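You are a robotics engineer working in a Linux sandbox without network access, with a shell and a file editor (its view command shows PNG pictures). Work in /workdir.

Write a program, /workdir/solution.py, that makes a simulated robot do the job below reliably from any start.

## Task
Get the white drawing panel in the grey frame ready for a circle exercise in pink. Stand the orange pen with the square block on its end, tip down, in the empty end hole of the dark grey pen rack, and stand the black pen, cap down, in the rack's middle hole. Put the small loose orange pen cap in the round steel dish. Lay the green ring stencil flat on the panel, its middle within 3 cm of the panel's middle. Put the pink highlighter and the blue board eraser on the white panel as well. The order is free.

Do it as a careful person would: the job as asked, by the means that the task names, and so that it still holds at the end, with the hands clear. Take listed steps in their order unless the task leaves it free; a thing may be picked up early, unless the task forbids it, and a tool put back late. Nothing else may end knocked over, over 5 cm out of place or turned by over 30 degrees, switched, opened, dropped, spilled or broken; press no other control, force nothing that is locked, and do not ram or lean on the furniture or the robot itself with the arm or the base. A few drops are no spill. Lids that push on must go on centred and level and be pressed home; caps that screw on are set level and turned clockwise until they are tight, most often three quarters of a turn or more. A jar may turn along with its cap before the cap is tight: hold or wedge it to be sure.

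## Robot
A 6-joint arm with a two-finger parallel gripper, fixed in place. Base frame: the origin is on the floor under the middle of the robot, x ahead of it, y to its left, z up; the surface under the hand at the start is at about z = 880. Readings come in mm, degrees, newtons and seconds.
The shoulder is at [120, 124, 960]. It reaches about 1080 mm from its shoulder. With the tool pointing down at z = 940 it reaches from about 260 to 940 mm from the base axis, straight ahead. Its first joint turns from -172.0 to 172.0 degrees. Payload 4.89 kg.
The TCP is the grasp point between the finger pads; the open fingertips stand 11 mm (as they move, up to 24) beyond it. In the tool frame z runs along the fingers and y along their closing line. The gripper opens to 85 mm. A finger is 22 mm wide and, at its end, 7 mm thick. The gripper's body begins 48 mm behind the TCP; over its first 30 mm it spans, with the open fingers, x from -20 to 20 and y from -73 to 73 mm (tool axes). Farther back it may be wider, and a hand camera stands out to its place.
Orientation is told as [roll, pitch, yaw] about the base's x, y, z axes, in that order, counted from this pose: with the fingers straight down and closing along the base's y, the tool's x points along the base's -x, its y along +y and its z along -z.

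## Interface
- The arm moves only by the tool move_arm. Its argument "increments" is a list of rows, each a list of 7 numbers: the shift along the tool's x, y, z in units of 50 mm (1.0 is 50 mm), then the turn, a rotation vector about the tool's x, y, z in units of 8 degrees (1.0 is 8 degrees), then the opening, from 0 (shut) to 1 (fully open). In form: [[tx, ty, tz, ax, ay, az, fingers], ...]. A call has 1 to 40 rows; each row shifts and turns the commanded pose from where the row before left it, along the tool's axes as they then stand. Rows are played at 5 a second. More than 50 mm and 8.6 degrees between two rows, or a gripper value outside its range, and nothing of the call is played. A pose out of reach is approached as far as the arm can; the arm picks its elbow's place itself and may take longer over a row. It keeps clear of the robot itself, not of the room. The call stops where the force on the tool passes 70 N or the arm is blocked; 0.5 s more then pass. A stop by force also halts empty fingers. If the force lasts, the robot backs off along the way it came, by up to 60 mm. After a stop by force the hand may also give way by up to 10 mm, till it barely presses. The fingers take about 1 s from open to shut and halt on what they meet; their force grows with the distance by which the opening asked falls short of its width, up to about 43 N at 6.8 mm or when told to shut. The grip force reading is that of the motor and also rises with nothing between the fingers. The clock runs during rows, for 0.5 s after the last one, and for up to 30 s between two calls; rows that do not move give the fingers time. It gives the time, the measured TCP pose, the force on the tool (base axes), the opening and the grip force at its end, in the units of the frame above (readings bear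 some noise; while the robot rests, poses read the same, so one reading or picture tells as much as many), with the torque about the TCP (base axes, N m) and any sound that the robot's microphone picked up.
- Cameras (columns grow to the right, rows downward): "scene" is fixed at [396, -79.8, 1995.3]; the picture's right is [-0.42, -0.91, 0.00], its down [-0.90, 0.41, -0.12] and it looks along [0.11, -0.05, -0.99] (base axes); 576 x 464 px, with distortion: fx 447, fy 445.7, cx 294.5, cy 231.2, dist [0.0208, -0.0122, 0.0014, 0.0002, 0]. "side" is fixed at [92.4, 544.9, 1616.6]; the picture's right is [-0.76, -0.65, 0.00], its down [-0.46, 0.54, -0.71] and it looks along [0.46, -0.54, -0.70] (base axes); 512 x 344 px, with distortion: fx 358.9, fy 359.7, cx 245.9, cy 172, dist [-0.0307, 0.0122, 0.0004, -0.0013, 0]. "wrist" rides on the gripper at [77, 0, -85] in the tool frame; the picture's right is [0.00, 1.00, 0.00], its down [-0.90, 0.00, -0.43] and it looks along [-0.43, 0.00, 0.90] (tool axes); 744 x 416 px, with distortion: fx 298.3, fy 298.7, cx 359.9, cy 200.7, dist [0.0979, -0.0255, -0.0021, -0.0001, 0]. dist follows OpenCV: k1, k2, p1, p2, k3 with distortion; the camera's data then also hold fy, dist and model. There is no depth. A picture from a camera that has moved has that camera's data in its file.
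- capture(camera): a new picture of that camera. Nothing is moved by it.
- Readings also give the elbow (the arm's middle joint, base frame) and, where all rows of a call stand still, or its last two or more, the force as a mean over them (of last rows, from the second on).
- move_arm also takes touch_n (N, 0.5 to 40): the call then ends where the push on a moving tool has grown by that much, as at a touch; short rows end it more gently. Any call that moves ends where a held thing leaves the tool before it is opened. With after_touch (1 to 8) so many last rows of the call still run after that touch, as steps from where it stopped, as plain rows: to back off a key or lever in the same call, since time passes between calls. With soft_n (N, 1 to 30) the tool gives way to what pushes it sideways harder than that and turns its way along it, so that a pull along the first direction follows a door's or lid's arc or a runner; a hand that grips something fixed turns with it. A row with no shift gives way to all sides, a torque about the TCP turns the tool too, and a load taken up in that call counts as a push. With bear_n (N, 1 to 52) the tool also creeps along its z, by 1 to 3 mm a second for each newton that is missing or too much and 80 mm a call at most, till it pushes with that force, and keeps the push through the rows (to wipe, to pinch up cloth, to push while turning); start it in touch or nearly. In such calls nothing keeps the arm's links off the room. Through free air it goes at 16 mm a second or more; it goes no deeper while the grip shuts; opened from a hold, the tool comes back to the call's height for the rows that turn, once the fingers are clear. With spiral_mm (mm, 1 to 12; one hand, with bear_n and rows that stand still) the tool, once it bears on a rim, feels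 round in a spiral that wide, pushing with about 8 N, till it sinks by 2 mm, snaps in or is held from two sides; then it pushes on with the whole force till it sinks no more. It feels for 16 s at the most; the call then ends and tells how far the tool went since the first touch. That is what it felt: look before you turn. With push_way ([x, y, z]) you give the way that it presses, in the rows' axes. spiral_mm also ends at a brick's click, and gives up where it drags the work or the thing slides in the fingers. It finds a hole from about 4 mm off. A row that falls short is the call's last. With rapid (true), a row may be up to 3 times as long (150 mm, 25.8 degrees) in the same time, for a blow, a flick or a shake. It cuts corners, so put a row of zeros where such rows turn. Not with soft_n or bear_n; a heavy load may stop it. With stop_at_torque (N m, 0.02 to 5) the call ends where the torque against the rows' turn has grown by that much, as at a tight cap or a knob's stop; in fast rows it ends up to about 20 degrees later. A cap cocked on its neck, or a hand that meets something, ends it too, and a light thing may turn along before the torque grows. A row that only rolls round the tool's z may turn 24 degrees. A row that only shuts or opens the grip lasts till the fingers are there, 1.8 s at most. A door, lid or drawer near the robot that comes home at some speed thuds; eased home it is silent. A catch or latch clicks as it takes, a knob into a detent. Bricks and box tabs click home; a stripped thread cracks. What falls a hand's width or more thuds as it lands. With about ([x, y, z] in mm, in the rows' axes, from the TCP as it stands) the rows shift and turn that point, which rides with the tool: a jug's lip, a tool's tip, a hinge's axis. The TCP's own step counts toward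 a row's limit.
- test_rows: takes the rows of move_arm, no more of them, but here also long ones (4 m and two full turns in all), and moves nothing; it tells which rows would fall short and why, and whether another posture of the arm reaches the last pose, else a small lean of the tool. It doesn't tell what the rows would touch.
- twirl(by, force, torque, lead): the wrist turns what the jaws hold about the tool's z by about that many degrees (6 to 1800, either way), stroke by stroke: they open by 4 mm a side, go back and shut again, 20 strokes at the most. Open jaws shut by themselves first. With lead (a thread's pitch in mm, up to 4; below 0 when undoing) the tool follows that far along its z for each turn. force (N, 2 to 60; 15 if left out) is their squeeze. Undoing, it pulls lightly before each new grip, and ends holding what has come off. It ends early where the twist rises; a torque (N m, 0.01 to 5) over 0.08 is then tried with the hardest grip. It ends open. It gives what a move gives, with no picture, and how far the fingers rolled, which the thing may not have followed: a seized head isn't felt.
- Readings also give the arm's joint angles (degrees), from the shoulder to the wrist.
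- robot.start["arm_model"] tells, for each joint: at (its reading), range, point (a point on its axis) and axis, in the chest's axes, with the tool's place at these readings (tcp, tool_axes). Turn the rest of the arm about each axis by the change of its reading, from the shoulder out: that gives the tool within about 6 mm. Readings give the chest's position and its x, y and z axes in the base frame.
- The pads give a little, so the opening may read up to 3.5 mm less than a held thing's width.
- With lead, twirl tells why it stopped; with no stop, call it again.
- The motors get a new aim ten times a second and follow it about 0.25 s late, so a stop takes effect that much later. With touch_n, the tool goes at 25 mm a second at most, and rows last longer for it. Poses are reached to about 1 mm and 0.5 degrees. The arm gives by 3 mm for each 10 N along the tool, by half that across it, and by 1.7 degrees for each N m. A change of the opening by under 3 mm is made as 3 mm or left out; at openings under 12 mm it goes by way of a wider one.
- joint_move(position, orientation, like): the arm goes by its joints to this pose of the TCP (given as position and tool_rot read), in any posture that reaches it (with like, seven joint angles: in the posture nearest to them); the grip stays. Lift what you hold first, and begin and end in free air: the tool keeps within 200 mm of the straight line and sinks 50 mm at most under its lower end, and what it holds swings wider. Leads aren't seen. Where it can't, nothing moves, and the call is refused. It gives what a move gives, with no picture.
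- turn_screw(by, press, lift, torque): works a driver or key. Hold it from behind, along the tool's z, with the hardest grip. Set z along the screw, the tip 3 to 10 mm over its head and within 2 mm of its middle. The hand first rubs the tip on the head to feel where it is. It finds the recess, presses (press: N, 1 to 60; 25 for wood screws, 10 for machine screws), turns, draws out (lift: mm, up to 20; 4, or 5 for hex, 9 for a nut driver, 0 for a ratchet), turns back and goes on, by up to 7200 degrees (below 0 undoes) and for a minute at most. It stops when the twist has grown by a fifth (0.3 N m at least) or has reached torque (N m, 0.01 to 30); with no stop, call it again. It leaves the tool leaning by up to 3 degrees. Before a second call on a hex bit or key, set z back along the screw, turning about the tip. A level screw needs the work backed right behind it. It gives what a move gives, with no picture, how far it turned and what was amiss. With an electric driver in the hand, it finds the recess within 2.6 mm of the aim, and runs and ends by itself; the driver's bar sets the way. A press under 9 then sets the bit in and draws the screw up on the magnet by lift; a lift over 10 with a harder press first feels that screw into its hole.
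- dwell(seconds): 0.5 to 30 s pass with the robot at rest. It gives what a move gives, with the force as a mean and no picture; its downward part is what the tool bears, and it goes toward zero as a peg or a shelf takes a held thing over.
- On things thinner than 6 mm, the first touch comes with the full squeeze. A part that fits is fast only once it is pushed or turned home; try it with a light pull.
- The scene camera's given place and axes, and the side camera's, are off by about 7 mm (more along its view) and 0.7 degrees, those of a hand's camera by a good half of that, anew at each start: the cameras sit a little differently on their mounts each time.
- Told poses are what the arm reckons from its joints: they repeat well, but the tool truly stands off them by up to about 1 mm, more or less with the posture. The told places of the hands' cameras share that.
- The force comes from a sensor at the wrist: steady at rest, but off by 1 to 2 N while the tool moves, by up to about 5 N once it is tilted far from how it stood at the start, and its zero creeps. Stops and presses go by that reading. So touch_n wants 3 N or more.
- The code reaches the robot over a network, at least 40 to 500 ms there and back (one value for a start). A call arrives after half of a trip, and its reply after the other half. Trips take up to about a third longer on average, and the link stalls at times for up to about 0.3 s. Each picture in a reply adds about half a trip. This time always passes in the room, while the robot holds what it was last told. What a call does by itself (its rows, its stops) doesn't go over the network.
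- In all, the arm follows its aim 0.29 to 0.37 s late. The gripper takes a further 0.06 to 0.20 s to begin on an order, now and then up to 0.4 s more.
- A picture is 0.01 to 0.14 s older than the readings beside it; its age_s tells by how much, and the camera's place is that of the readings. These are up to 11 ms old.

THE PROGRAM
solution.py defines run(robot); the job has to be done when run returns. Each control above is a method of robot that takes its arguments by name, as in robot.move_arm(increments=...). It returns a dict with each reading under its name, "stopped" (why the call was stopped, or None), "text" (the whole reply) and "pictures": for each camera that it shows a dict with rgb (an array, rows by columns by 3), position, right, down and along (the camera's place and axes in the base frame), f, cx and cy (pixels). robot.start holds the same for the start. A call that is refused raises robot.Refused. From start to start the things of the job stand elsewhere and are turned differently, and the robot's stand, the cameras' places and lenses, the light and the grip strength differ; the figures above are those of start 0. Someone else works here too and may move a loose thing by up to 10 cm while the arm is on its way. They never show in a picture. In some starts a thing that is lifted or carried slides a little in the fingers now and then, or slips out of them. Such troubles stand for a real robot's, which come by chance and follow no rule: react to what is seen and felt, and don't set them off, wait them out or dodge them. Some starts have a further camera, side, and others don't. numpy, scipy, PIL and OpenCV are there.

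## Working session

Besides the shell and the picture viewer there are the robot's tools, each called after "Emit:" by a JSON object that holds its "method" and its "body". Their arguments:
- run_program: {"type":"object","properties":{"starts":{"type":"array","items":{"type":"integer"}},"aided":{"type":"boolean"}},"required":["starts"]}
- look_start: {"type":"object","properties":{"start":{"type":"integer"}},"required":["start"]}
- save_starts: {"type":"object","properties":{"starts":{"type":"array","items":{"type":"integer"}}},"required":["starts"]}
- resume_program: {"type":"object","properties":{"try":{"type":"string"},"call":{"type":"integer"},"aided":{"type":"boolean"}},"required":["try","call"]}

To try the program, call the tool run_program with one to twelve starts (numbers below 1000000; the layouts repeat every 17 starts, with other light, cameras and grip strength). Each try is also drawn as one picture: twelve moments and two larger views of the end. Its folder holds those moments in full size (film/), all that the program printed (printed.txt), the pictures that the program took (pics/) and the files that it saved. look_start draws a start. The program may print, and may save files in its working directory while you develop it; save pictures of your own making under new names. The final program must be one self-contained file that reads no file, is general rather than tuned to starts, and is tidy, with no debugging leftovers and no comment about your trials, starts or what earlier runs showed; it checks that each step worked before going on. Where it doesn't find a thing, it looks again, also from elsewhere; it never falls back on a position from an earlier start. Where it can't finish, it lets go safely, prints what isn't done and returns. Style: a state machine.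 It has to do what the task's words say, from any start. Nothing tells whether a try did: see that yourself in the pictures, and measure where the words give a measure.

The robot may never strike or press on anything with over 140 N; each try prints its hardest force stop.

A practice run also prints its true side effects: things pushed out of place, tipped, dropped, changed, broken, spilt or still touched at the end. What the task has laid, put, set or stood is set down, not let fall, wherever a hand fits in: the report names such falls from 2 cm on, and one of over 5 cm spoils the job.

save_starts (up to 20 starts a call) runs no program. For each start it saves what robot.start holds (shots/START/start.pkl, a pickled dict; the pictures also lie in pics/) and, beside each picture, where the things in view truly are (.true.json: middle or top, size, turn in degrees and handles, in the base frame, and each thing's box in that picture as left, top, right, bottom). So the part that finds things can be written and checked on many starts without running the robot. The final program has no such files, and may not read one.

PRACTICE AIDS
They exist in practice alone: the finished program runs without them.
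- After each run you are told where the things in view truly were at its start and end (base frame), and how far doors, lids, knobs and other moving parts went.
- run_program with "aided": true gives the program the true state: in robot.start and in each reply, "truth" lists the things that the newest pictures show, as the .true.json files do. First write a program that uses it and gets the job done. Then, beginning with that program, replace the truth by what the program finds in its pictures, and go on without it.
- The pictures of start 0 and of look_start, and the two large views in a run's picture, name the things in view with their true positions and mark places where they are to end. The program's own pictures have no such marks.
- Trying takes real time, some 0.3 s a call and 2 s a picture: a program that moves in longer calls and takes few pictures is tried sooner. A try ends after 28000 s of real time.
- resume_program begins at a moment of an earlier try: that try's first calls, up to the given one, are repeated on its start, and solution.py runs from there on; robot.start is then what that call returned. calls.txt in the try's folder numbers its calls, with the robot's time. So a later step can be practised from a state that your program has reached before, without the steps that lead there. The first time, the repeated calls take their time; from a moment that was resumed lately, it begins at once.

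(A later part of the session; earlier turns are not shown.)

```bash
cd /workdir; ls; ls src runs; wc -l src/*; cat build.sh; cat src/a_head.py
```

```text
build.sh
exlib.py
mont.py
o1.txt
o2.txt
pics
prog.py
runs
shots
solution.py
src
start0
t_scene.py
tl.py
v
vis.py
runs:
002_start0
003_start0
004_start0
005_start0

src:
a_head.py
b_models.py
c_vision.py
d_cell.py
   93 src/a_head.py
  102 src/b_models.py
  249 src/c_vision.py
  144 src/d_cell.py
  588 total
#!/bin/bash
cd /workdir; cat src/[a-x]_*.py > prog.py; cp prog.py solution.py
if [ "$1" = dbg ]; then cat src/z_debug.py >> solution.py; fi
"""Gets the drawing panel ready for a circle exercise.

The scene camera gives a first idea of where things are.  The wrist camera is
then calibrated on the bench, and each thing is found from close by, by fitting
the outline of its model to the picture.  A state machine (class Job) takes the
things in turn: find, grasp, carry low, set down by touch, check.

Lengths are in mm, angles in degrees, places in the robot's base frame.
"""

import itertools
from dataclasses import dataclass
from functools import cached_property

import cv2
import numpy as np
from scipy.ndimage import map_coordinates
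from scipy.optimize import least_squares, minimize
from scipy.spatial.transform import Rotation

# --------------------------------------------------------------------------
# Geometry
# --------------------------------------------------------------------------

X, Y, Z = np.eye(3)
TOOL_DOWN = np.diag([-1.0, 1.0, -1.0])


def turn(axis, degrees):
    return cv2.Rodrigues(np.radians(degrees) * np.asarray(axis, float))[0]


def turn_vector(axes):
    return np.degrees(Rotation.from_matrix(axes).as_rotvec())


def wrap(degrees):
    return (degrees + 180.0) % 360.0 - 180.0


def bearing(vector):
    return float(np.degrees(np.arctan2(vector[1], vector[0])))


def length(vector):
    return float(np.linalg.norm(vector))


def ramp(value, zero, one):
    return np.clip((value - zero) / (one - zero), 0.0, 1.0)


@dataclass
class Pose:
    """A place and three axes (the columns of a matrix)."""

    at: np.ndarray
    axes: np.ndarray

    def __call__(self, points):
        return np.asarray(points, float) @ self.axes.T + self.at

    def __matmul__(self, other):
        return Pose(self(other.at), self.axes @ other.axes)

    def inverse(self):
        return Pose(-self.at @ self.axes, self.axes.T)

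    def shifted(self, by):
        return Pose(self.at + by, self.axes)

    def at_height(self, z):
        return self.shifted((z - self.at[2]) * Z)

    @property
    def yaw(self):
        return bearing(self.axes[:, 0])


def box(x, y, z):
    return np.array(list(itertools.product(x, y, z)), float)


def disc(radius, z, x=0.0):
    angle = np.linspace(0, 2 * np.pi, 32, endpoint=False)
    return np.column_stack([x + radius * np.cos(angle), radius * np.sin(angle), np.full(32, z)])


def rod(start, end, radius):
    """A cylinder along x."""
    return np.vstack([disc(radius, x)[::2, [2, 0, 1]] for x in (start, end)])
```

```bash
cd /workdir; cat src/b_models.py; cat src/c_vision.py
```

```text
# --------------------------------------------------------------------------
# What the things look like
# --------------------------------------------------------------------------

BENCH_HEIGHT = 880.0
PANEL_HALF, PANEL_TOP = np.array([75.0, 125.0]), 5.0
FRAME_HALF, FRAME_TOP = np.array([106.0, 156.0]), 10.0
RACK_HALF, RACK_TOP = np.array([106.0, 31.0]), 68.0
HOLE_PITCH, HOLE_RADIUS, HOLE_DEPTH = 42.0, 8.5, 62.0
PEN_RADIUS, PEN_TOP = 5.6, 152.0
DISH_RADIUS, DISH_FLOOR_RADIUS, DISH_TOP = 73.0, 60.0, 42.0
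RING_OUTER, RING_INNER = 36.0, 25.0


@dataclass
class Part:
    """A convex piece of one look; sign -1 marks an opening in another piece."""

    look: str
    points: np.ndarray
    sign: float = 1.0


@dataclass
class Model:
    """A thing in one way of resting.  Its x runs along its length, a pen's from tip to rear.

    half: its half size.  rests: where along x it touches down, and how high its
    origin's line then is.  period: the turn after which it looks the same (0 if round).
    """

    parts: list
    half: tuple
    rests: tuple
    period: float
    detail: float = 3.0
    least_fit: float = 0.5


def block_model(look, half, **more):
    sides = [(-h, h) for h in half]
    rests = ((-0.8 * half[0], half[2]), (0.8 * half[0], half[2]))
    return Model([Part(look, box(*sides))], half, rests, 180.0, **more)


def ring_model():
    parts = [Part("green", disc(RING_OUTER, 0.5)), Part("green", disc(RING_INNER, 0.5), -1.0)]
    return Model(parts, (RING_OUTER, RING_OUTER, 1.0), ((0.0, 1.0),), 0.0)


def dish_model():
    parts = [Part("edge", disc(DISH_RADIUS, DISH_TOP)), Part("edge", disc(DISH_FLOOR_RADIUS, 1.0), -1.0)]
    return Model(parts, (DISH_RADIUS, DISH_RADIUS, DISH_TOP), ((0.0, 0.0),), 0.0, detail=5.0)


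def panel_model():
    x, y = PANEL_HALF
    parts = [Part("white", box((-x, x), (-y, y), (FRAME_TOP - 2.0,)))]
    return Model(parts, (*FRAME_HALF, FRAME_TOP), ((0.0, 0.0),), 180.0, detail=9.0)


def rack_model():
    x, y = RACK_HALF
    parts = [Part("dark", box((-x, x), (-y, y), (0.0, RACK_TOP)))]
    return Model(parts, (x, y, RACK_TOP), ((0.0, 0.0),), 180.0, detail=5.0)


MODELS = {
    "panel": [panel_model()],
    "rack": [rack_model()],
    "dish": [dish_model()],
    "ring": [ring_model()],
    "eraser": [block_model("blue", (51.0, 22.0, 14.0)), block_model("blue", (51.0, 14.0, 22.0))],
    "highlighter": [
        Model([Part("pink", rod(-57, 57, 8.5))], (65.0, 8.5, 8.5), ((-50.0, 8.5), (50.0, 8.5)), 180.0)
    ],
    "cap": [
        Model([Part("vermilion", rod(-13.5, 13.5, PEN_RADIUS)[:, [1, 2, 0]])],
              (PEN_RADIUS, PEN_RADIUS, 13.5), ((0.0, 13.5),), 0.0),
        Model([Part("vermilion", rod(-13.5, 13.5, PEN_RADIUS))],
              (13.5, PEN_RADIUS, PEN_RADIUS), ((0.0, PEN_RADIUS),), 180.0),
    ],
    "black pen": [
        Model([Part("slim", rod(-72.5, 41.5, PEN_RADIUS)), Part("beige", rod(49, 67.5, PEN_RADIUS))],
              (72.5, PEN_RADIUS, PEN_RADIUS), ((-65.0, PEN_RADIUS), (65.0, PEN_RADIUS)), 360.0)
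    ],
    "orange pen": [
        Model([Part("orange", rod(-49.5, 39.5, PEN_RADIUS)),
               Part("orange", box((43.5, 68.5), (-12.5, 12.5), (-12.5, 12.5)))],
              (68.5, 12.5, 12.5), ((-49.5, PEN_RADIUS), (43.5, 12.5)), 360.0)
    ],
}
HOLE = Model([Part("black", disc(HOLE_RADIUS, 0.0))], (HOLE_RADIUS, HOLE_RADIUS, 0.0), (), 0.0)


@dataclass
class Sighting:
    model: Model
    pose: Pose
    fit: float = 0.0


# --------------------------------------------------------------------------
# Pictures
# --------------------------------------------------------------------------

# Hue, hue tolerance and half of the usual saturation, in the plane log(R/G), log(B/G).
COLOURS = {
    "green": (-163.0, 16.0, 0.22),
    "blue": (122.0, 16.0, 0.22),
    "pink": (21.0, 11.0, 0.17),
    "orange": (-60.0, 11.0, 0.36),
    "vermilion": (-24.0, 9.0, 0.28),
    "beige": (-65.0, 22.0, 0.10),
}


def finger_reach(opening):
    """How far the fingertips stand beyond the TCP."""
    return float(np.interp(opening, [0, 20, 30, 44, 60, 72, 85], [24.4, 24.4, 23.7, 22.0, 19.1, 15.8, 11.1]))


class View:
    """One picture with its camera."""

    def __init__(self, picture):
        self.rgb = np.asarray(picture["rgb"], np.float32)
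        axes = np.column_stack([picture["right"], picture["down"], picture["along"]])
        self.told = Pose(np.array(picture["position"], float), Rotation.from_matrix(axes).as_matrix())
        self.camera = self.told
        self.focal = np.array([picture["f"], picture.get("fy", picture["f"])], float)
        self.middle = np.array([picture["cx"], picture["cy"]], float)
        self.dist = np.array(picture.get("dist", np.zeros(5)), float)
        self.open = np.ones(self.rgb.shape[:2], np.float32)
        self.maps = {}

    def project(self, points):
        seen = self.camera.inverse()(points)
        depth = np.maximum(seen[..., 2], 1.0)
        x, y = (np.clip(seen[..., i] / depth, -1.6, 1.6) for i in (0, 1))
        k1, k2, p1, p2, k3 = self.dist
        r2 = np.minimum(x * x + y * y, 2.4)
        radial = 1 + r2 * (k1 + r2 * (k2 + r2 * k3))
        bent = [x * radial + 2 * p1 * x * y + p2 * (r2 + 2 * x * x),
                y * radial + 2 * p2 * x * y + p1 * (r2 + 2 * y * y)]
        return np.stack(bent, axis=-1) * self.focal + self.middle

    def pixel_size(self, point):
        return max(float(self.camera.inverse()(point)[2]), 30.0) / self.focal[0]

    def hide_fingers(self, tool, opening):
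        """Marks the part of a wrist picture that the gripper fills."""
        tip, inner = finger_reach(opening) + 2, opening / 2 - 1
        for side in (-1, 1):
            pad = box((-13, 13), side * np.array([inner, inner + 14]), (tip - 36, tip))
            links = np.vstack([box((-16, 16), side * np.array([inner - 2, inner + 26]), (tip - 32,)),
                               box((-20, 20), side * np.array([8, 78]), (-50,))])
            for points in (pad, links):
                outline = cv2.convexHull(self.project(tool(points)).astype(np.int32))
                cv2.fillConvexPoly(self.open, outline, 0.0)

    def sample(self, image, pixels):
        return map_coordinates(image, [pixels[..., 1], pixels[..., 0]], order=1, mode="constant")

    def top_view(self, image, places):
        pixels = self.project(places).astype(np.float32)
        return cv2.remap(image, pixels[..., 0], pixels[..., 1], cv2.INTER_LINEAR)

    @cached_property
    def plain(self):
        """The pixels that are neither dark nor burnt out; most of them are grey."""
        brightest = self.rgb.max(axis=2)
        return (brightest > 70) & (brightest < 245) | (brightest == np.median(brightest).round())

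    @cached_property
    def chroma(self):
        logs = np.log(cv2.GaussianBlur(self.rgb, (0, 0), 0.6) + 12.0)
        chroma = logs[..., [0, 2]] - logs[..., [1]]
        return chroma - np.median(chroma[self.plain], axis=0)

    @cached_property
    def light(self):
        logs = np.log(cv2.GaussianBlur(self.rgb.mean(axis=2), (0, 0), 0.6) + 12.0)
        return logs - np.median(logs[self.plain])

    def looks(self, look):
        """A map that is higher, by about 1, where the picture has this look."""
        if look not in self.maps:
            self.maps[look] = self._look_map(look).astype(np.float32)
        return self.maps[look]

    def _look_map(self, look):
        red, blue = self.chroma[..., 0], self.chroma[..., 1]
        strength = np.hypot(red, blue)
        grey = ramp(strength, 0.35, 0.2)
        if look in COLOURS:
            hue, tolerance, half = COLOURS[look]
            off = np.abs(wrap(np.degrees(np.arctan2(blue, red)) - hue))
            found = ramp(strength, 0.6 * half, 1.4 * half) * ramp(off, 1.6 * tolerance, tolerance)
            return found * ramp(strength, 0.6, 0.4) if look == "beige" else found
        if look == "white":
            tint = cv2.GaussianBlur(0.5 * red + 0.85 * blue, (0, 0), 1.0)
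            return np.clip(tint / 0.045, -1.2, 1.4) * grey
        if look == "slim":
            height = max(self.camera.at[2] - BENCH_HEIGHT, 100.0)
            size = 2 * int(14.0 * self.focal[0] / height) + 3
            kernel = cv2.getStructuringElement(cv2.MORPH_ELLIPSE, (size, size))
            return ramp(cv2.morphologyEx(self.light, cv2.MORPH_BLACKHAT, kernel), 0.12, 0.6) * grey
        if look == "dark":
            return ramp(self.light, -0.25, -0.65)
        if look == "black":
            return -self.light / 0.5
        return np.clip(-self.light / 0.25, -1.0, 2.0)


def outline_fit(view, model, pose, reach):
    """How well the picture changes across the model's outline: 1 is a full step all round.

    Gives the mean over the whole outline, and the share of the outline that is in view.
    """
    steps = np.array([0.35, 0.7, 1.0]) * max(reach / view.pixel_size(pose.at), 1.5)
    gain = total = seen = 0.0
    for part in model.parts:
        corners = cv2.convexHull(view.project(pose(part.points)).astype(np.float32))[:, 0].astype(float)
        sides = np.roll(corners, -1, axis=0) - corners
        spans = np.linalg.norm(sides, axis=1) + 1e-9
        ends = np.cumsum(spans)
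        along = (np.arange(120) + 0.5) / 120 * ends[-1]
        side = np.searchsorted(ends, along)
        way = sides[side] / spans[side, None]
        points = corners[side] + way * (along - ends[side] + spans[side])[:, None]
        outward = steps[:, None, None] * way[:, ::-1] * (1.0, -1.0)
        image = view.looks(part.look)
        step = (view.sample(image, points - outward) - view.sample(image, points + outward)).mean(axis=0)
        step = np.abs(step) if part.look == "edge" else part.sign * step
        visible = view.sample(view.open, points - outward[-1]) * view.sample(view.open, points + outward[-1])
        gain += ends[-1] * np.mean(1.25 * np.tanh(step / 0.9) * visible)
        seen += ends[-1] * np.mean(visible)
        total += ends[-1]
    return gain / total, seen / total


def fit_outline(view, model, place, scales, stiffness=0.0):
    """Fits place(change) to the picture; scales are the changes that move it by about 1 mm."""
    scales = np.array(scales, float)

    def misfit(change, reach):
        return stiffness * np.sum(change ** 2) - outline_fit(view, model, place(change * scales), reach)[0]

    change = np.zeros(len(scales))
    for reach in (2.0 * model.detail, model.detail):
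        simplex = np.vstack([change, change + 0.8 * reach * np.eye(len(scales))])
        options = {"initial_simplex": simplex, "xatol": 0.05, "fatol": 1e-3, "maxfev": 220}
        change = minimize(misfit, change, args=(reach,), method="Nelder-Mead", options=options).x
    pose = place(change * scales)
    fit, seen = outline_fit(view, model, pose, model.detail)
    return Sighting(model, pose, fit / max(seen, 0.7))


def template(model, look, yaw, step):
    """The model's parts of one look from above: positive on them, negative around them."""
    margin = 2.5 * model.detail
    half = int((length(model.half[:2]) + margin) / step) + 2
    filled = np.zeros((2 * half + 1, 2 * half + 1), np.uint8)
    for part in model.parts:
        if part.look == look:
            corners = ((part.points @ turn(Z, yaw).T)[:, :2] / step + half) * 16
            cv2.fillConvexPoly(filled, cv2.convexHull(corners.astype(np.int32)), int(part.sign > 0), shift=4)
    around = (cv2.distanceTransform(1 - filled, cv2.DIST_L2, 3) * step <= margin) & (filled == 0)
    return (filled / filled.sum() - around / around.sum()).astype(np.float32)


def likely_places(view, model, middle, radius, height, allowed, count):
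    """The places (x, y, yaw) where the model, seen from above, matches best."""
    step = max(model.detail * 0.7, radius / 300.0)
    offsets = np.arange(-radius - model.half[0], radius + model.half[0], step)
    xs, ys = np.meshgrid(middle[0] + offsets, middle[1] + offsets)
    places = np.stack([xs, ys, np.full_like(xs, height)], axis=-1)
    looks = sorted({part.look for part in model.parts})
    tops = {look: view.top_view(view.looks(look) * view.open, places) for look in looks}
    if any(np.ptp(top) < 0.3 for top in tops.values()):
        return []
    turn_step = np.clip(1.2 * np.degrees(model.detail * 2 / max(model.half[:2])), 4.0, 30.0)
    yaws = np.arange(0.0, model.period, turn_step) if model.period else [0.0]
    best, best_yaw = np.full(xs.shape, -np.inf), np.zeros(xs.shape)
    for yaw in yaws:
        match = np.mean([cv2.filter2D(tops[look], -1, template(model, look, yaw, step),
                                      borderType=cv2.BORDER_CONSTANT) for look in looks], axis=0)
        best_yaw[match > best] = yaw
        best = np.maximum(best, match)
    best[(view.top_view(view.open, places) < 0.5) | ~allowed(places)] = -np.inf
    found = []
    while len(found) < count and best.max() > 0.15:
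        peak = np.unravel_index(best.argmax(), best.shape)
        found.append((xs[peak], ys[peak], best_yaw[peak]))
        best[np.hypot(xs - xs[peak], ys - ys[peak]) < max(0.6 * max(model.half[:2]), 20.0)] = -np.inf
    return found


def calibrate_mount(views, middle):
    """Finds how the wrist camera truly sits, from marks on the bench seen in several views.

    Gives the correction in the camera's own axes and the height of the bench, or None.
    """
    offsets = np.arange(-260.0, 260.0)
    xs, ys = np.meshgrid(middle[0] + offsets, middle[1] + offsets)
    places = np.stack([xs, ys, np.full_like(xs, middle[2])], axis=-1)
    patch, roam = 11, 15
    tops = [cv2.GaussianBlur(view.top_view(view.light, places), (0, 0), 1.0) for view in views]
    room = np.ones((2 * (patch + roam) + 1,) * 2, np.uint8)
    clear = [cv2.erode((view.top_view(view.open, places) > 0.99).astype(np.uint8), room, borderValue=0)
             for view in views]
    pairs = []
    for first, second in itertools.combinations(range(len(views)), 2):
        marks = cv2.goodFeaturesToTrack(tops[first], 80, 0.02, 18, mask=clear[first] & clear[second],
                                        blockSize=9)
        for u, v in [] if marks is None else marks[:, 0].astype(int):
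            window = patch + roam
            match = cv2.matchTemplate(tops[second][v - window:v + window + 1, u - window:u + window + 1],
                                      tops[first][v - patch:v + patch + 1, u - patch:u + patch + 1],
                                      cv2.TM_CCOEFF_NORMED)
            _, peak, _, (i, j) = cv2.minMaxLoc(match)
            if peak > 0.85 and 0 < i < 2 * roam and 0 < j < 2 * roam:
                fine = [(a - c) / (2 * (a - 2 * b + c) - 1e-9)
                        for a, b, c in (match[j, i - 1:i + 2], match[j - 1:j + 2, i])]
                moved = places[v, u] + (i - roam + fine[0], j - roam + fine[1], 0.0)
                pairs.append([(views[k].told, views[k].camera.inverse()(point))
                              for k, point in ((first, places[v, u]), (second, moved))])
    if len(pairs) < 40:
        return None
    origins = np.array([[told.at for told, _ in pair] for pair in pairs])
    axes = np.array([[told.axes for told, _ in pair] for pair in pairs])
    rays = np.array([[ray for _, ray in pair] for pair in pairs])

    def gaps(values):
        starts = origins + axes @ values[:3]
        ways = np.einsum("pkij,pkj->pki", axes @ turn(values[3:6], 1.0), rays)
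        hits = starts + ways * ((middle[2] + values[6] - starts[..., 2]) / ways[..., 2])[..., None]
        return (hits[:, 0] - hits[:, 1])[:, :2]

    def residuals(values):
        return np.concatenate([gaps(values).ravel(), values / [4, 4, 6, 0.4, 0.4, 0.4, 6]])

    values = np.zeros(7)
    for tolerance in (4.0, 1.5, 0.7):
        values = least_squares(residuals, values, loss="cauchy", f_scale=tolerance).x
    if np.sum(np.linalg.norm(gaps(values), axis=1) < 1.5) < 30:
        return None
    return Pose(values[:3], turn(values[3:6], 1.0)), middle[2] + values[6]
```

```bash
cd /workdir; cat src/d_cell.py; cat t_scene.py vis.py tl.py mont.py exlib.py
```

```text
# --------------------------------------------------------------------------
# The bench and what is on it
# --------------------------------------------------------------------------

# The bench and what is bolted to it, from the middle of the drawing frame (x away from
# the bench's front edge).  Fixtures: x, y, yaw, half length, half width, bottom, top.
WORK_AREA = np.array([(-450.0, 330.0), (-795.0, 445.0)])
FIXTURES = [
    (-79, 222, 45, 62, 24, 0, 285),      # wire stands
    (21, 272, 45, 62, 24, 0, 305),
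    (-160, 425, 0, 26, 26, 0, 1200),     # posts
    (-160, -775, 0, 26, 26, 0, 1200),
    (-151, 401, 0, 50, 50, 290, 520),    # guard switch
    (400, 425, 0, 560, 16, 0, 1200),     # side walls
    (400, -775, 0, 560, 16, 0, 1200),
    (400, 270, 0, 150, 45, 0, 260),      # ramp
    (115, -700, 0, 52, 72, 0, 45),       # tray
    (25, -675, 0, 25, 110, 0, 28),       # wand
]


def obstacle(middle, yaw, half, bottom, top, corner=0.0, wall=0.0):
    """An upright prism with round corners; with a wall it is hollow."""
    return [*middle[:2], np.cos(np.radians(yaw)), np.sin(np.radians(yaw)), *half[:2], bottom, top, corner, wall]


def distances(points, obstacles, widen=0.0):
    """From each point to the nearest obstacle, these being widened sideways."""
    x, y, cos, sin, half_x, half_y, bottom, top, corner, wall = np.array(obstacles, float).T
    dx, dy, z = points[..., 0, None] - x, points[..., 1, None] - y, points[..., 2, None]
    u = np.abs(dx * cos + dy * sin) - half_x + corner
    v = np.abs(dy * cos - dx * sin) - half_y + corner
    flat = np.hypot(np.maximum(u, 0), np.maximum(v, 0)) + np.minimum(np.maximum(u, v), 0) - corner
    flat = np.where(wall > 0, np.abs(flat + wall / 2) - wall / 2, flat) - widen
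    steep = np.maximum(bottom - z, z - top)
    apart = np.hypot(np.maximum(flat, 0), np.maximum(steep, 0)) + np.minimum(np.maximum(flat, steep), 0)
    return apart.min(axis=-1)


class Bench:
    """Where things were last seen."""

    def __init__(self):
        self.height = BENCH_HEIGHT
        self.seen = {}

    def pose(self, name):
        return self.seen[name].pose

    def note(self, name, sighting):
        """Keeps the panel's x pointing away from the robot, and the rack's as it was."""
        pose = sighting.pose
        if name == "panel":
            ahead = pose.at * (1, 1, 0)
        elif name == "rack" and name in self.seen:
            ahead = self.pose(name).axes[:, 0]
        else:
            ahead = pose.axes[:, 0]
        if pose.axes[:, 0] @ ahead < 0:
            sighting.pose = Pose(pose.at, turn(Z, 180) @ pose.axes)
        self.seen[name] = sighting

    def covers(self, points, margin=0.0):
        if "panel" not in self.seen:
            return np.ones(np.shape(points)[:-1], bool)
        local = self.pose("panel").inverse()(points)[..., :2]
        return np.all((local > WORK_AREA[:, 0] + margin) & (local < WORK_AREA[:, 1] - margin), axis=-1)

    def surface(self, point):
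        """The height of what a small thing would rest on here."""
        if "panel" in self.seen:
            local = np.abs(self.pose("panel").inverse()(point)[:2])
            if np.all(local < PANEL_HALF):
                return self.height + PANEL_TOP
            if np.all(local < FRAME_HALF):
                return self.height + FRAME_TOP
        return self.height

    def resting(self, model, x, y, yaw):
        """The pose of a thing that rests at this place."""
        pose = Pose(np.array([x, y, self.height]), turn(Z, yaw))
        if model.rests[0][1] == 0:
            return pose
        heights = [self.surface(pose(along * X)) + above for along, above in model.rests]
        if len(heights) == 1:
            return pose.at_height(heights[0])
        (first, _), (second, _) = model.rests
        slope = (heights[1] - heights[0]) / (second - first)
        tilted = Pose(pose.at, pose.axes @ turn(Y, -np.degrees(np.arcsin(slope))))
        return tilted.at_height(heights[0] - slope * first)

    def hole(self, index):
        """The mouth of a hole of the rack; 0 is the middle one, 2 the end one that is empty at first."""
        return self.pose("rack")((index * HOLE_PITCH, 0.0, RACK_TOP))

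    def obstacles(self, without=()):
        floor = self.height
        found = [obstacle((0, 0), 0, (150, 150), 0, floor + 150, 150)]
        for name, sighting in self.seen.items():
            pose, half = sighting.pose, sighting.model.half
            if name in without:
                continue
            if name == "panel":
                found.append(obstacle(pose.at, pose.yaw, FRAME_HALF, floor - 50, floor + FRAME_TOP,
                                      wall=FRAME_HALF[0] - PANEL_HALF[0]))
                found += [obstacle(pose((x, y, 0)), pose.yaw + yaw, size, floor + bottom - 50, floor + top)
                          for x, y, yaw, *size, bottom, top in FIXTURES]
            elif name == "rack":
                found.append(obstacle(pose.at, pose.yaw, RACK_HALF, floor - 50, floor + RACK_TOP))
                radius = PEN_RADIUS + 3
                found += [obstacle(self.hole(index), 0, (radius, radius), floor, floor + PEN_TOP, radius)
                          for index in (-2, -1, 1)]
            elif name == "dish":
                found.append(obstacle(pose.at, 0, (DISH_RADIUS + 3,) * 2, floor - 50, floor + DISH_TOP,
                                      DISH_RADIUS + 3, DISH_RADIUS + 3 - DISH_FLOOR_RADIUS))
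            else:
                flat = Pose(pose.at, turn(Z, pose.yaw))
                size = np.abs(flat.inverse()(pose(box(*[(-h, h) for h in half])))).max(axis=0)
                corner = 0.0 if sighting.model.period else min(size[:2])
                found.append(obstacle(pose.at, pose.yaw, size, floor - 50, pose.at[2] + size[2], corner))
        return found

    def refit(self, view, model, x, y, yaw):
        """Fits a resting thing to a picture, from a place near by."""
        def place(change):
            shift = turn(Z, yaw) @ (change[0], change[1], 0.0)
            return self.resting(model, x + shift[0], y + shift[1], yaw + sum(change[2:]))

        scales = [1.0, 1.0] + [np.degrees(1.5 / max(model.half[:2]))] * bool(model.period)
        return fit_outline(view, model, place, scales)

    def search(self, view, name, middle, radius):
        """All that looks like the thing within this radius, the best first."""
        found = []
        for rank, model in enumerate(MODELS[name]):
            height = self.height + (model.rests[0][1] or 0.6 * model.half[2])
            for place in likely_places(view, model, middle, radius, height, self.covers, 3):
                sighting = self.refit(view, model, *place)
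                sighting.fit -= 0.04 * rank
                if sighting.fit > model.least_fit:
                    found.append(sighting)
        return sorted(found, key=lambda sighting: -sighting.fit)


import sys,time
from vis import load,things,ALL,bench as bf
import numpy as np
from prog import *
np.set_printoptions(precision=2,suppress=True,linewidth=200)
names=['panel','rack','dish','ring','eraser','highlighter','cap','black pen','orange pen']
for m in MODELS.values():
    for x in m: x.least_fit=0.2
for s in ALL[int(sys.argv[1])::int(sys.argv[2])]:
    T=things(s); v=View(load(f'shots/{s}/pics/000_scene.png')); b=Bench(); t0=time.time()
    mid=v.camera.at+v.camera.axes[:,2]*(880-v.camera.at[2])/v.camera.axes[2,2]
    out=f'{s:4d}'
    for n in names:
        f=b.search(v,n,mid,850)
        if not f: out+='  --none--     '; continue
        e=length((f[0].pose.at-T[n][0])[:2]) if n in T else -1
        other=max([x.fit for x in f if n in T and length((x.pose.at-T[n][0])[:2])>60],default=0)
        out+=f' {"!" if e>50 else " "}{e:3.0f} {f[0].fit:.2f}/{other:.2f}'
        if n=='panel' and e<50: b.note(n,f[0])
    print(out,round(time.time()-t0),flush=True)
import numpy as np, cv2, json, pickle
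from tl import truth
def load(path):
    p=json.load(open(path[:-4]+'.json'))
    for k in ('position','right','down','along','dist'): p[k]=np.array(p[k],float)
    p['rgb']=cv2.imread(path)[:,:,::-1].copy(); return p
def project(p,P):
    d=P-p['position']; z=d@p['along']; x=d@p['right']/z; y=d@p['down']/z
    k1,k2,p1,p2,k3=p['dist']; r=x*x+y*y; g=1+r*(k1+r*(k2+r*k3))
    return np.stack([p['cx']+p['f']*(x*g+2*p1*x*y+p2*(r+2*x*x)),p['cy']+p['fy']*(y*g+p1*(r+2*y*y)+2*p2*x*y)],-1)
def bench(s):
    t=[t for t in truth(s) if t['name']=='white drawing panel' and 'top' in t][0]
    a=np.radians(t['yaw']+90); R=np.array([[np.cos(a),-np.sin(a),0],[np.sin(a),np.cos(a),0],[0,0,1]])
    return np.array([*t['top'][:2],0]),R
import os
ALL=sorted(int(s) for s in os.listdir('shots'))
def things(s):
    o={}
    for t in truth(s):
        n=t['name']
        if 'size' not in t: continue
        k={'board eraser':'eraser','circle stencil':'ring','highlighter':'highlighter','steel parts dish':'dish','worn pen':'black pen','pen rack':'rack'}.get(n)
        if n=='pen' and t['size'][0]>20: k='orange pen'
        if n=='pen cap' and t['tilt']<45: k='cap'
        if n=='white drawing panel' and 'top' in t: k='panel'
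        if k: o[k]=(np.array(t.get('centre',t.get('top'))),t['yaw'])
    c,R=bench(s)
    o.setdefault('rack',(c+R@[-258,-324,914],o['panel'][1]))
    return o
import pickle, json, glob, sys
import numpy as np
def truth(s):
    out=[]
    for c in ['scene','wrist','side']:
        try: t=json.load(open(f'shots/{s}/pics/000_{c}.true.json'))['things']
        except FileNotFoundError: continue
        for x in t:
            k={a:b for a,b in x.items() if a!='box'}
            if k not in out: out.append(k)
    return out
if __name__=='__main__':
  for s in map(int,sys.argv[1:]):
    st=pickle.load(open(f'shots/{s}/start.pkl','rb'))
    print('== ',s,st['position'],st['tool_rot'],st['chest position'],st['joint angles'],list(st['pictures']))
    for t in sorted(truth(s),key=lambda t:t['name']):
        print('   ',t['name'],t.get('centre',t.get('top')),t.get('size'),t.get('yaw'),t.get('tilt'),t.get('foot_top_z'))
import cv2, numpy as np, sys
def mont(files,out,cols=2,scale=1.0):
    ims=[cv2.imread(f) if isinstance(f,str) else f for f in files]
    h=max(i.shape[0] for i in ims); w=max(i.shape[1] for i in ims)
    o=[]
    for f,i in zip(files,ims):
        c=np.zeros((h,w,3),np.uint8); c[:i.shape[0],:i.shape[1]]=i
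        if scale!=1: c=cv2.resize(c,None,fx=scale,fy=scale,interpolation=cv2.INTER_AREA if scale<1 else cv2.INTER_CUBIC)
        if isinstance(f,str): cv2.putText(c,f.split('/')[-1][:-4],(3,12),0,0.45,(0,255,255),1)
        o.append(c)
    while len(o)%cols: o.append(np.zeros_like(o[0]))
    cv2.imwrite(out,np.vstack([np.hstack(o[i:i+cols]) for i in range(0,len(o),cols)]))
if __name__=='__main__':
    mont(sys.argv[4:],sys.argv[1],int(sys.argv[2]),float(sys.argv[3]))
import numpy as np, cv2, pickle, time
from scipy.spatial.transform import Rotation as Rot
LOG=open('log.txt','w')
def print(*a):
    LOG.write(' '.join(map(str,a))+'\n'); LOG.flush()
R0=np.diag([-1.,1,-1])
def rot(rpy): return Rot.from_euler('xyz',rpy,degrees=True).as_matrix()@R0
def rows_to(p,R,p1,R1,g,step=45,ang=7.5):
    rv=Rot.from_matrix(R.T@R1).as_rotvec()
    n=max(1,int(np.ceil(max(np.linalg.norm(p1-p)/step,np.degrees(np.linalg.norm(rv))/ang))))
    rows=[]
    for i in range(n):
        Ri=R@Rot.from_rotvec(rv*i/n).as_matrix()
        rows.append([*(Ri.T@(p1-p)/n/50),*(np.degrees(rv)/n/8),g])
    return [[float(x) for x in r] for r in rows]
class A:
    def __init__(s,robot):
        s.r=robot; s.last=robot.start; s.sync(); s.g=1.0
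    def sync(s):
        s.p=np.array(s.last['position']); s.R=rot(s.last['tool_rot'])
    def show(s,tag):
        r=s.last
        print(tag,'|',r['time'],r['position'],r['tool_rot'],'F',r['contact_force'],'M',r['moment'],'o',r['opening'],r['grasp_force'],(r['stopped'] or '')[:60])
    def go(s,p,rpy=None,g=None,still=2,step=45,**k):
        if g is not None: s.g=g/85
        s.sync()
        R=s.R if rpy is None else rot(rpy); p=np.array(p,float)
        rows=rows_to(s.p,s.R,p,R,s.g,step)+[[0]*6+[s.g]]*still
        s.last=s.r.move_arm(increments=rows[:40],**k); s.p,s.R=p,R
        s.show(f'go {p.round(1)} {rpy}')
        if s.last['stopped']: s.sync()
        return s.last
    def grip(s,g):
        s.g=g/85; s.last=s.r.move_arm(increments=[[0]*6+[s.g]]*3); s.show(f'grip {g}')
    def cap(s,c='wrist',names=()):
        r=s.r.capture(camera=c)
        for t in r.get('truth',[]):
            if t['name'] in names: print('   T',t['name'],t.get('centre'),t.get('yaw'),t.get('tilt'))
        return r
    def where(s,name):
        return [t for t in s.cap(names=[name])['truth'] if t['name']==name][0]
```

View /workdir/start0/pics/000_scene.png

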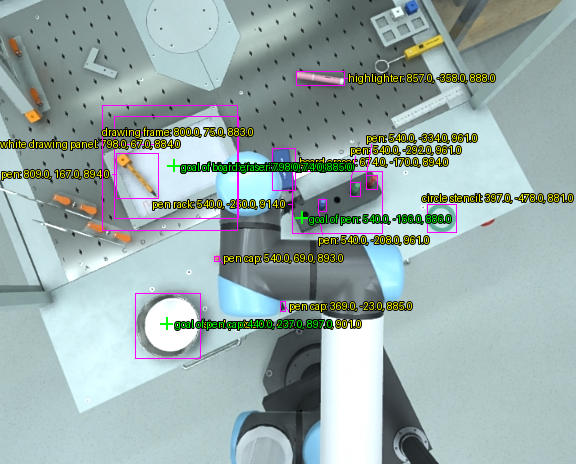

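```bash
cd /workdir; mkdir -p v; python3 mont.py v/a.png 3 1.0 shots/{1,6,104,113,122,131}/pics/000_scene.png; python3 mont.py v/b.png 2 1.0 runs/002_start0/pics/{007,013,018,020,023,026}_wrist.png; ls runs/002_start0/pics | head -50; python3 tl.py 0
```

```text
000_scene.json
000_scene.png
000_side.json
000_side.png
000_wrist.json
000_wrist.png
002_wrist.json
002_wrist.png
007_wrist.json
007_wrist.png
009_wrist.json
009_wrist.png
013_wrist.json
013_wrist.png
018_wrist.json
018_wrist.png
020_wrist.json
020_wrist.png
023_wrist.json
023_wrist.png
026_wrist.json
026_wrist.png
029_wrist.json
029_wrist.png
031_scene.json
031_scene.png
032_side.json
032_side.png
==  0 [530.3, -76.8, 1200.1] [0.0, 0.0, 0.0] [0.0, 0.0, 960.1] [-25.6, -4.1, 0.0, 85.5, 81.5, 90.0, -25.6] ['scene', 'wrist', 'side']
    board eraser [674.0, -170.0, 894.0] [102.0, 44.0, 28.0] 165.0 0 [880.0, 908.0]
    circle stencil [397.0, -478.0, 881.0] [72.0, 72.0, 2.0] 43.0 0 [880.0, 882.0]
    drawing frame [800.0, 75.0, 883.0] [312.0, 212.0, 14.0] -90.0 0 [876.0, 890.0]
    highlighter [857.0, -358.0, 888.0] [122.0, 17.0, 17.0] 56.0 0 [880.0, 897.0]
    pen [809.0, 167.0, 894.0] [25.0, 25.0, 137.0] 107.0 94 [877.0, 912.0]
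    pen [540.0, -208.0, 961.0] [11.0, 11.0, 137.0] -86.0 180 [893.0, 1030.0]
    pen [540.0, -292.0, 961.0] [11.0, 11.0, 137.0] -88.0 180 [893.0, 1030.0]
    pen [540.0, -334.0, 961.0] [11.0, 11.0, 137.0] -93.0 180 [893.0, 1030.0]
    pen cap [540.0, 69.0, 893.0] [13.0, 12.0, 27.0] -90.0 0 [880.0, 907.0]
    pen cap [369.0, -23.0, 885.0] [13.0, 12.0, 27.0] -90.0 90 [877.0, 893.0]
    pen rack [540.0, -250.0, 914.0] [212.0, 62.0, 68.0] -90.0 0 [880.0, 948.0]
    pen rack first hole [540.0, -166.0, 886.0] [17.0, 17.0] -90.0 None None
    steel parts dish [440.0, 237.0, 901.0] [150.0, 146.0, 42.0] -44.0 0 [880.0, 922.0]
    white drawing panel [798.0, 74.0, 885.0] [250.0, 150.0] -90.0 None None
    white drawing panel [798.0, 67.0, 884.0] [303.0, 181.0, 2.0] -90.0 0 [883.0, 885.0]
    worn pen [432.0, -22.0, 886.0] [11.0, 11.0, 137.0] -90.0 90 [878.0, 893.0]
```

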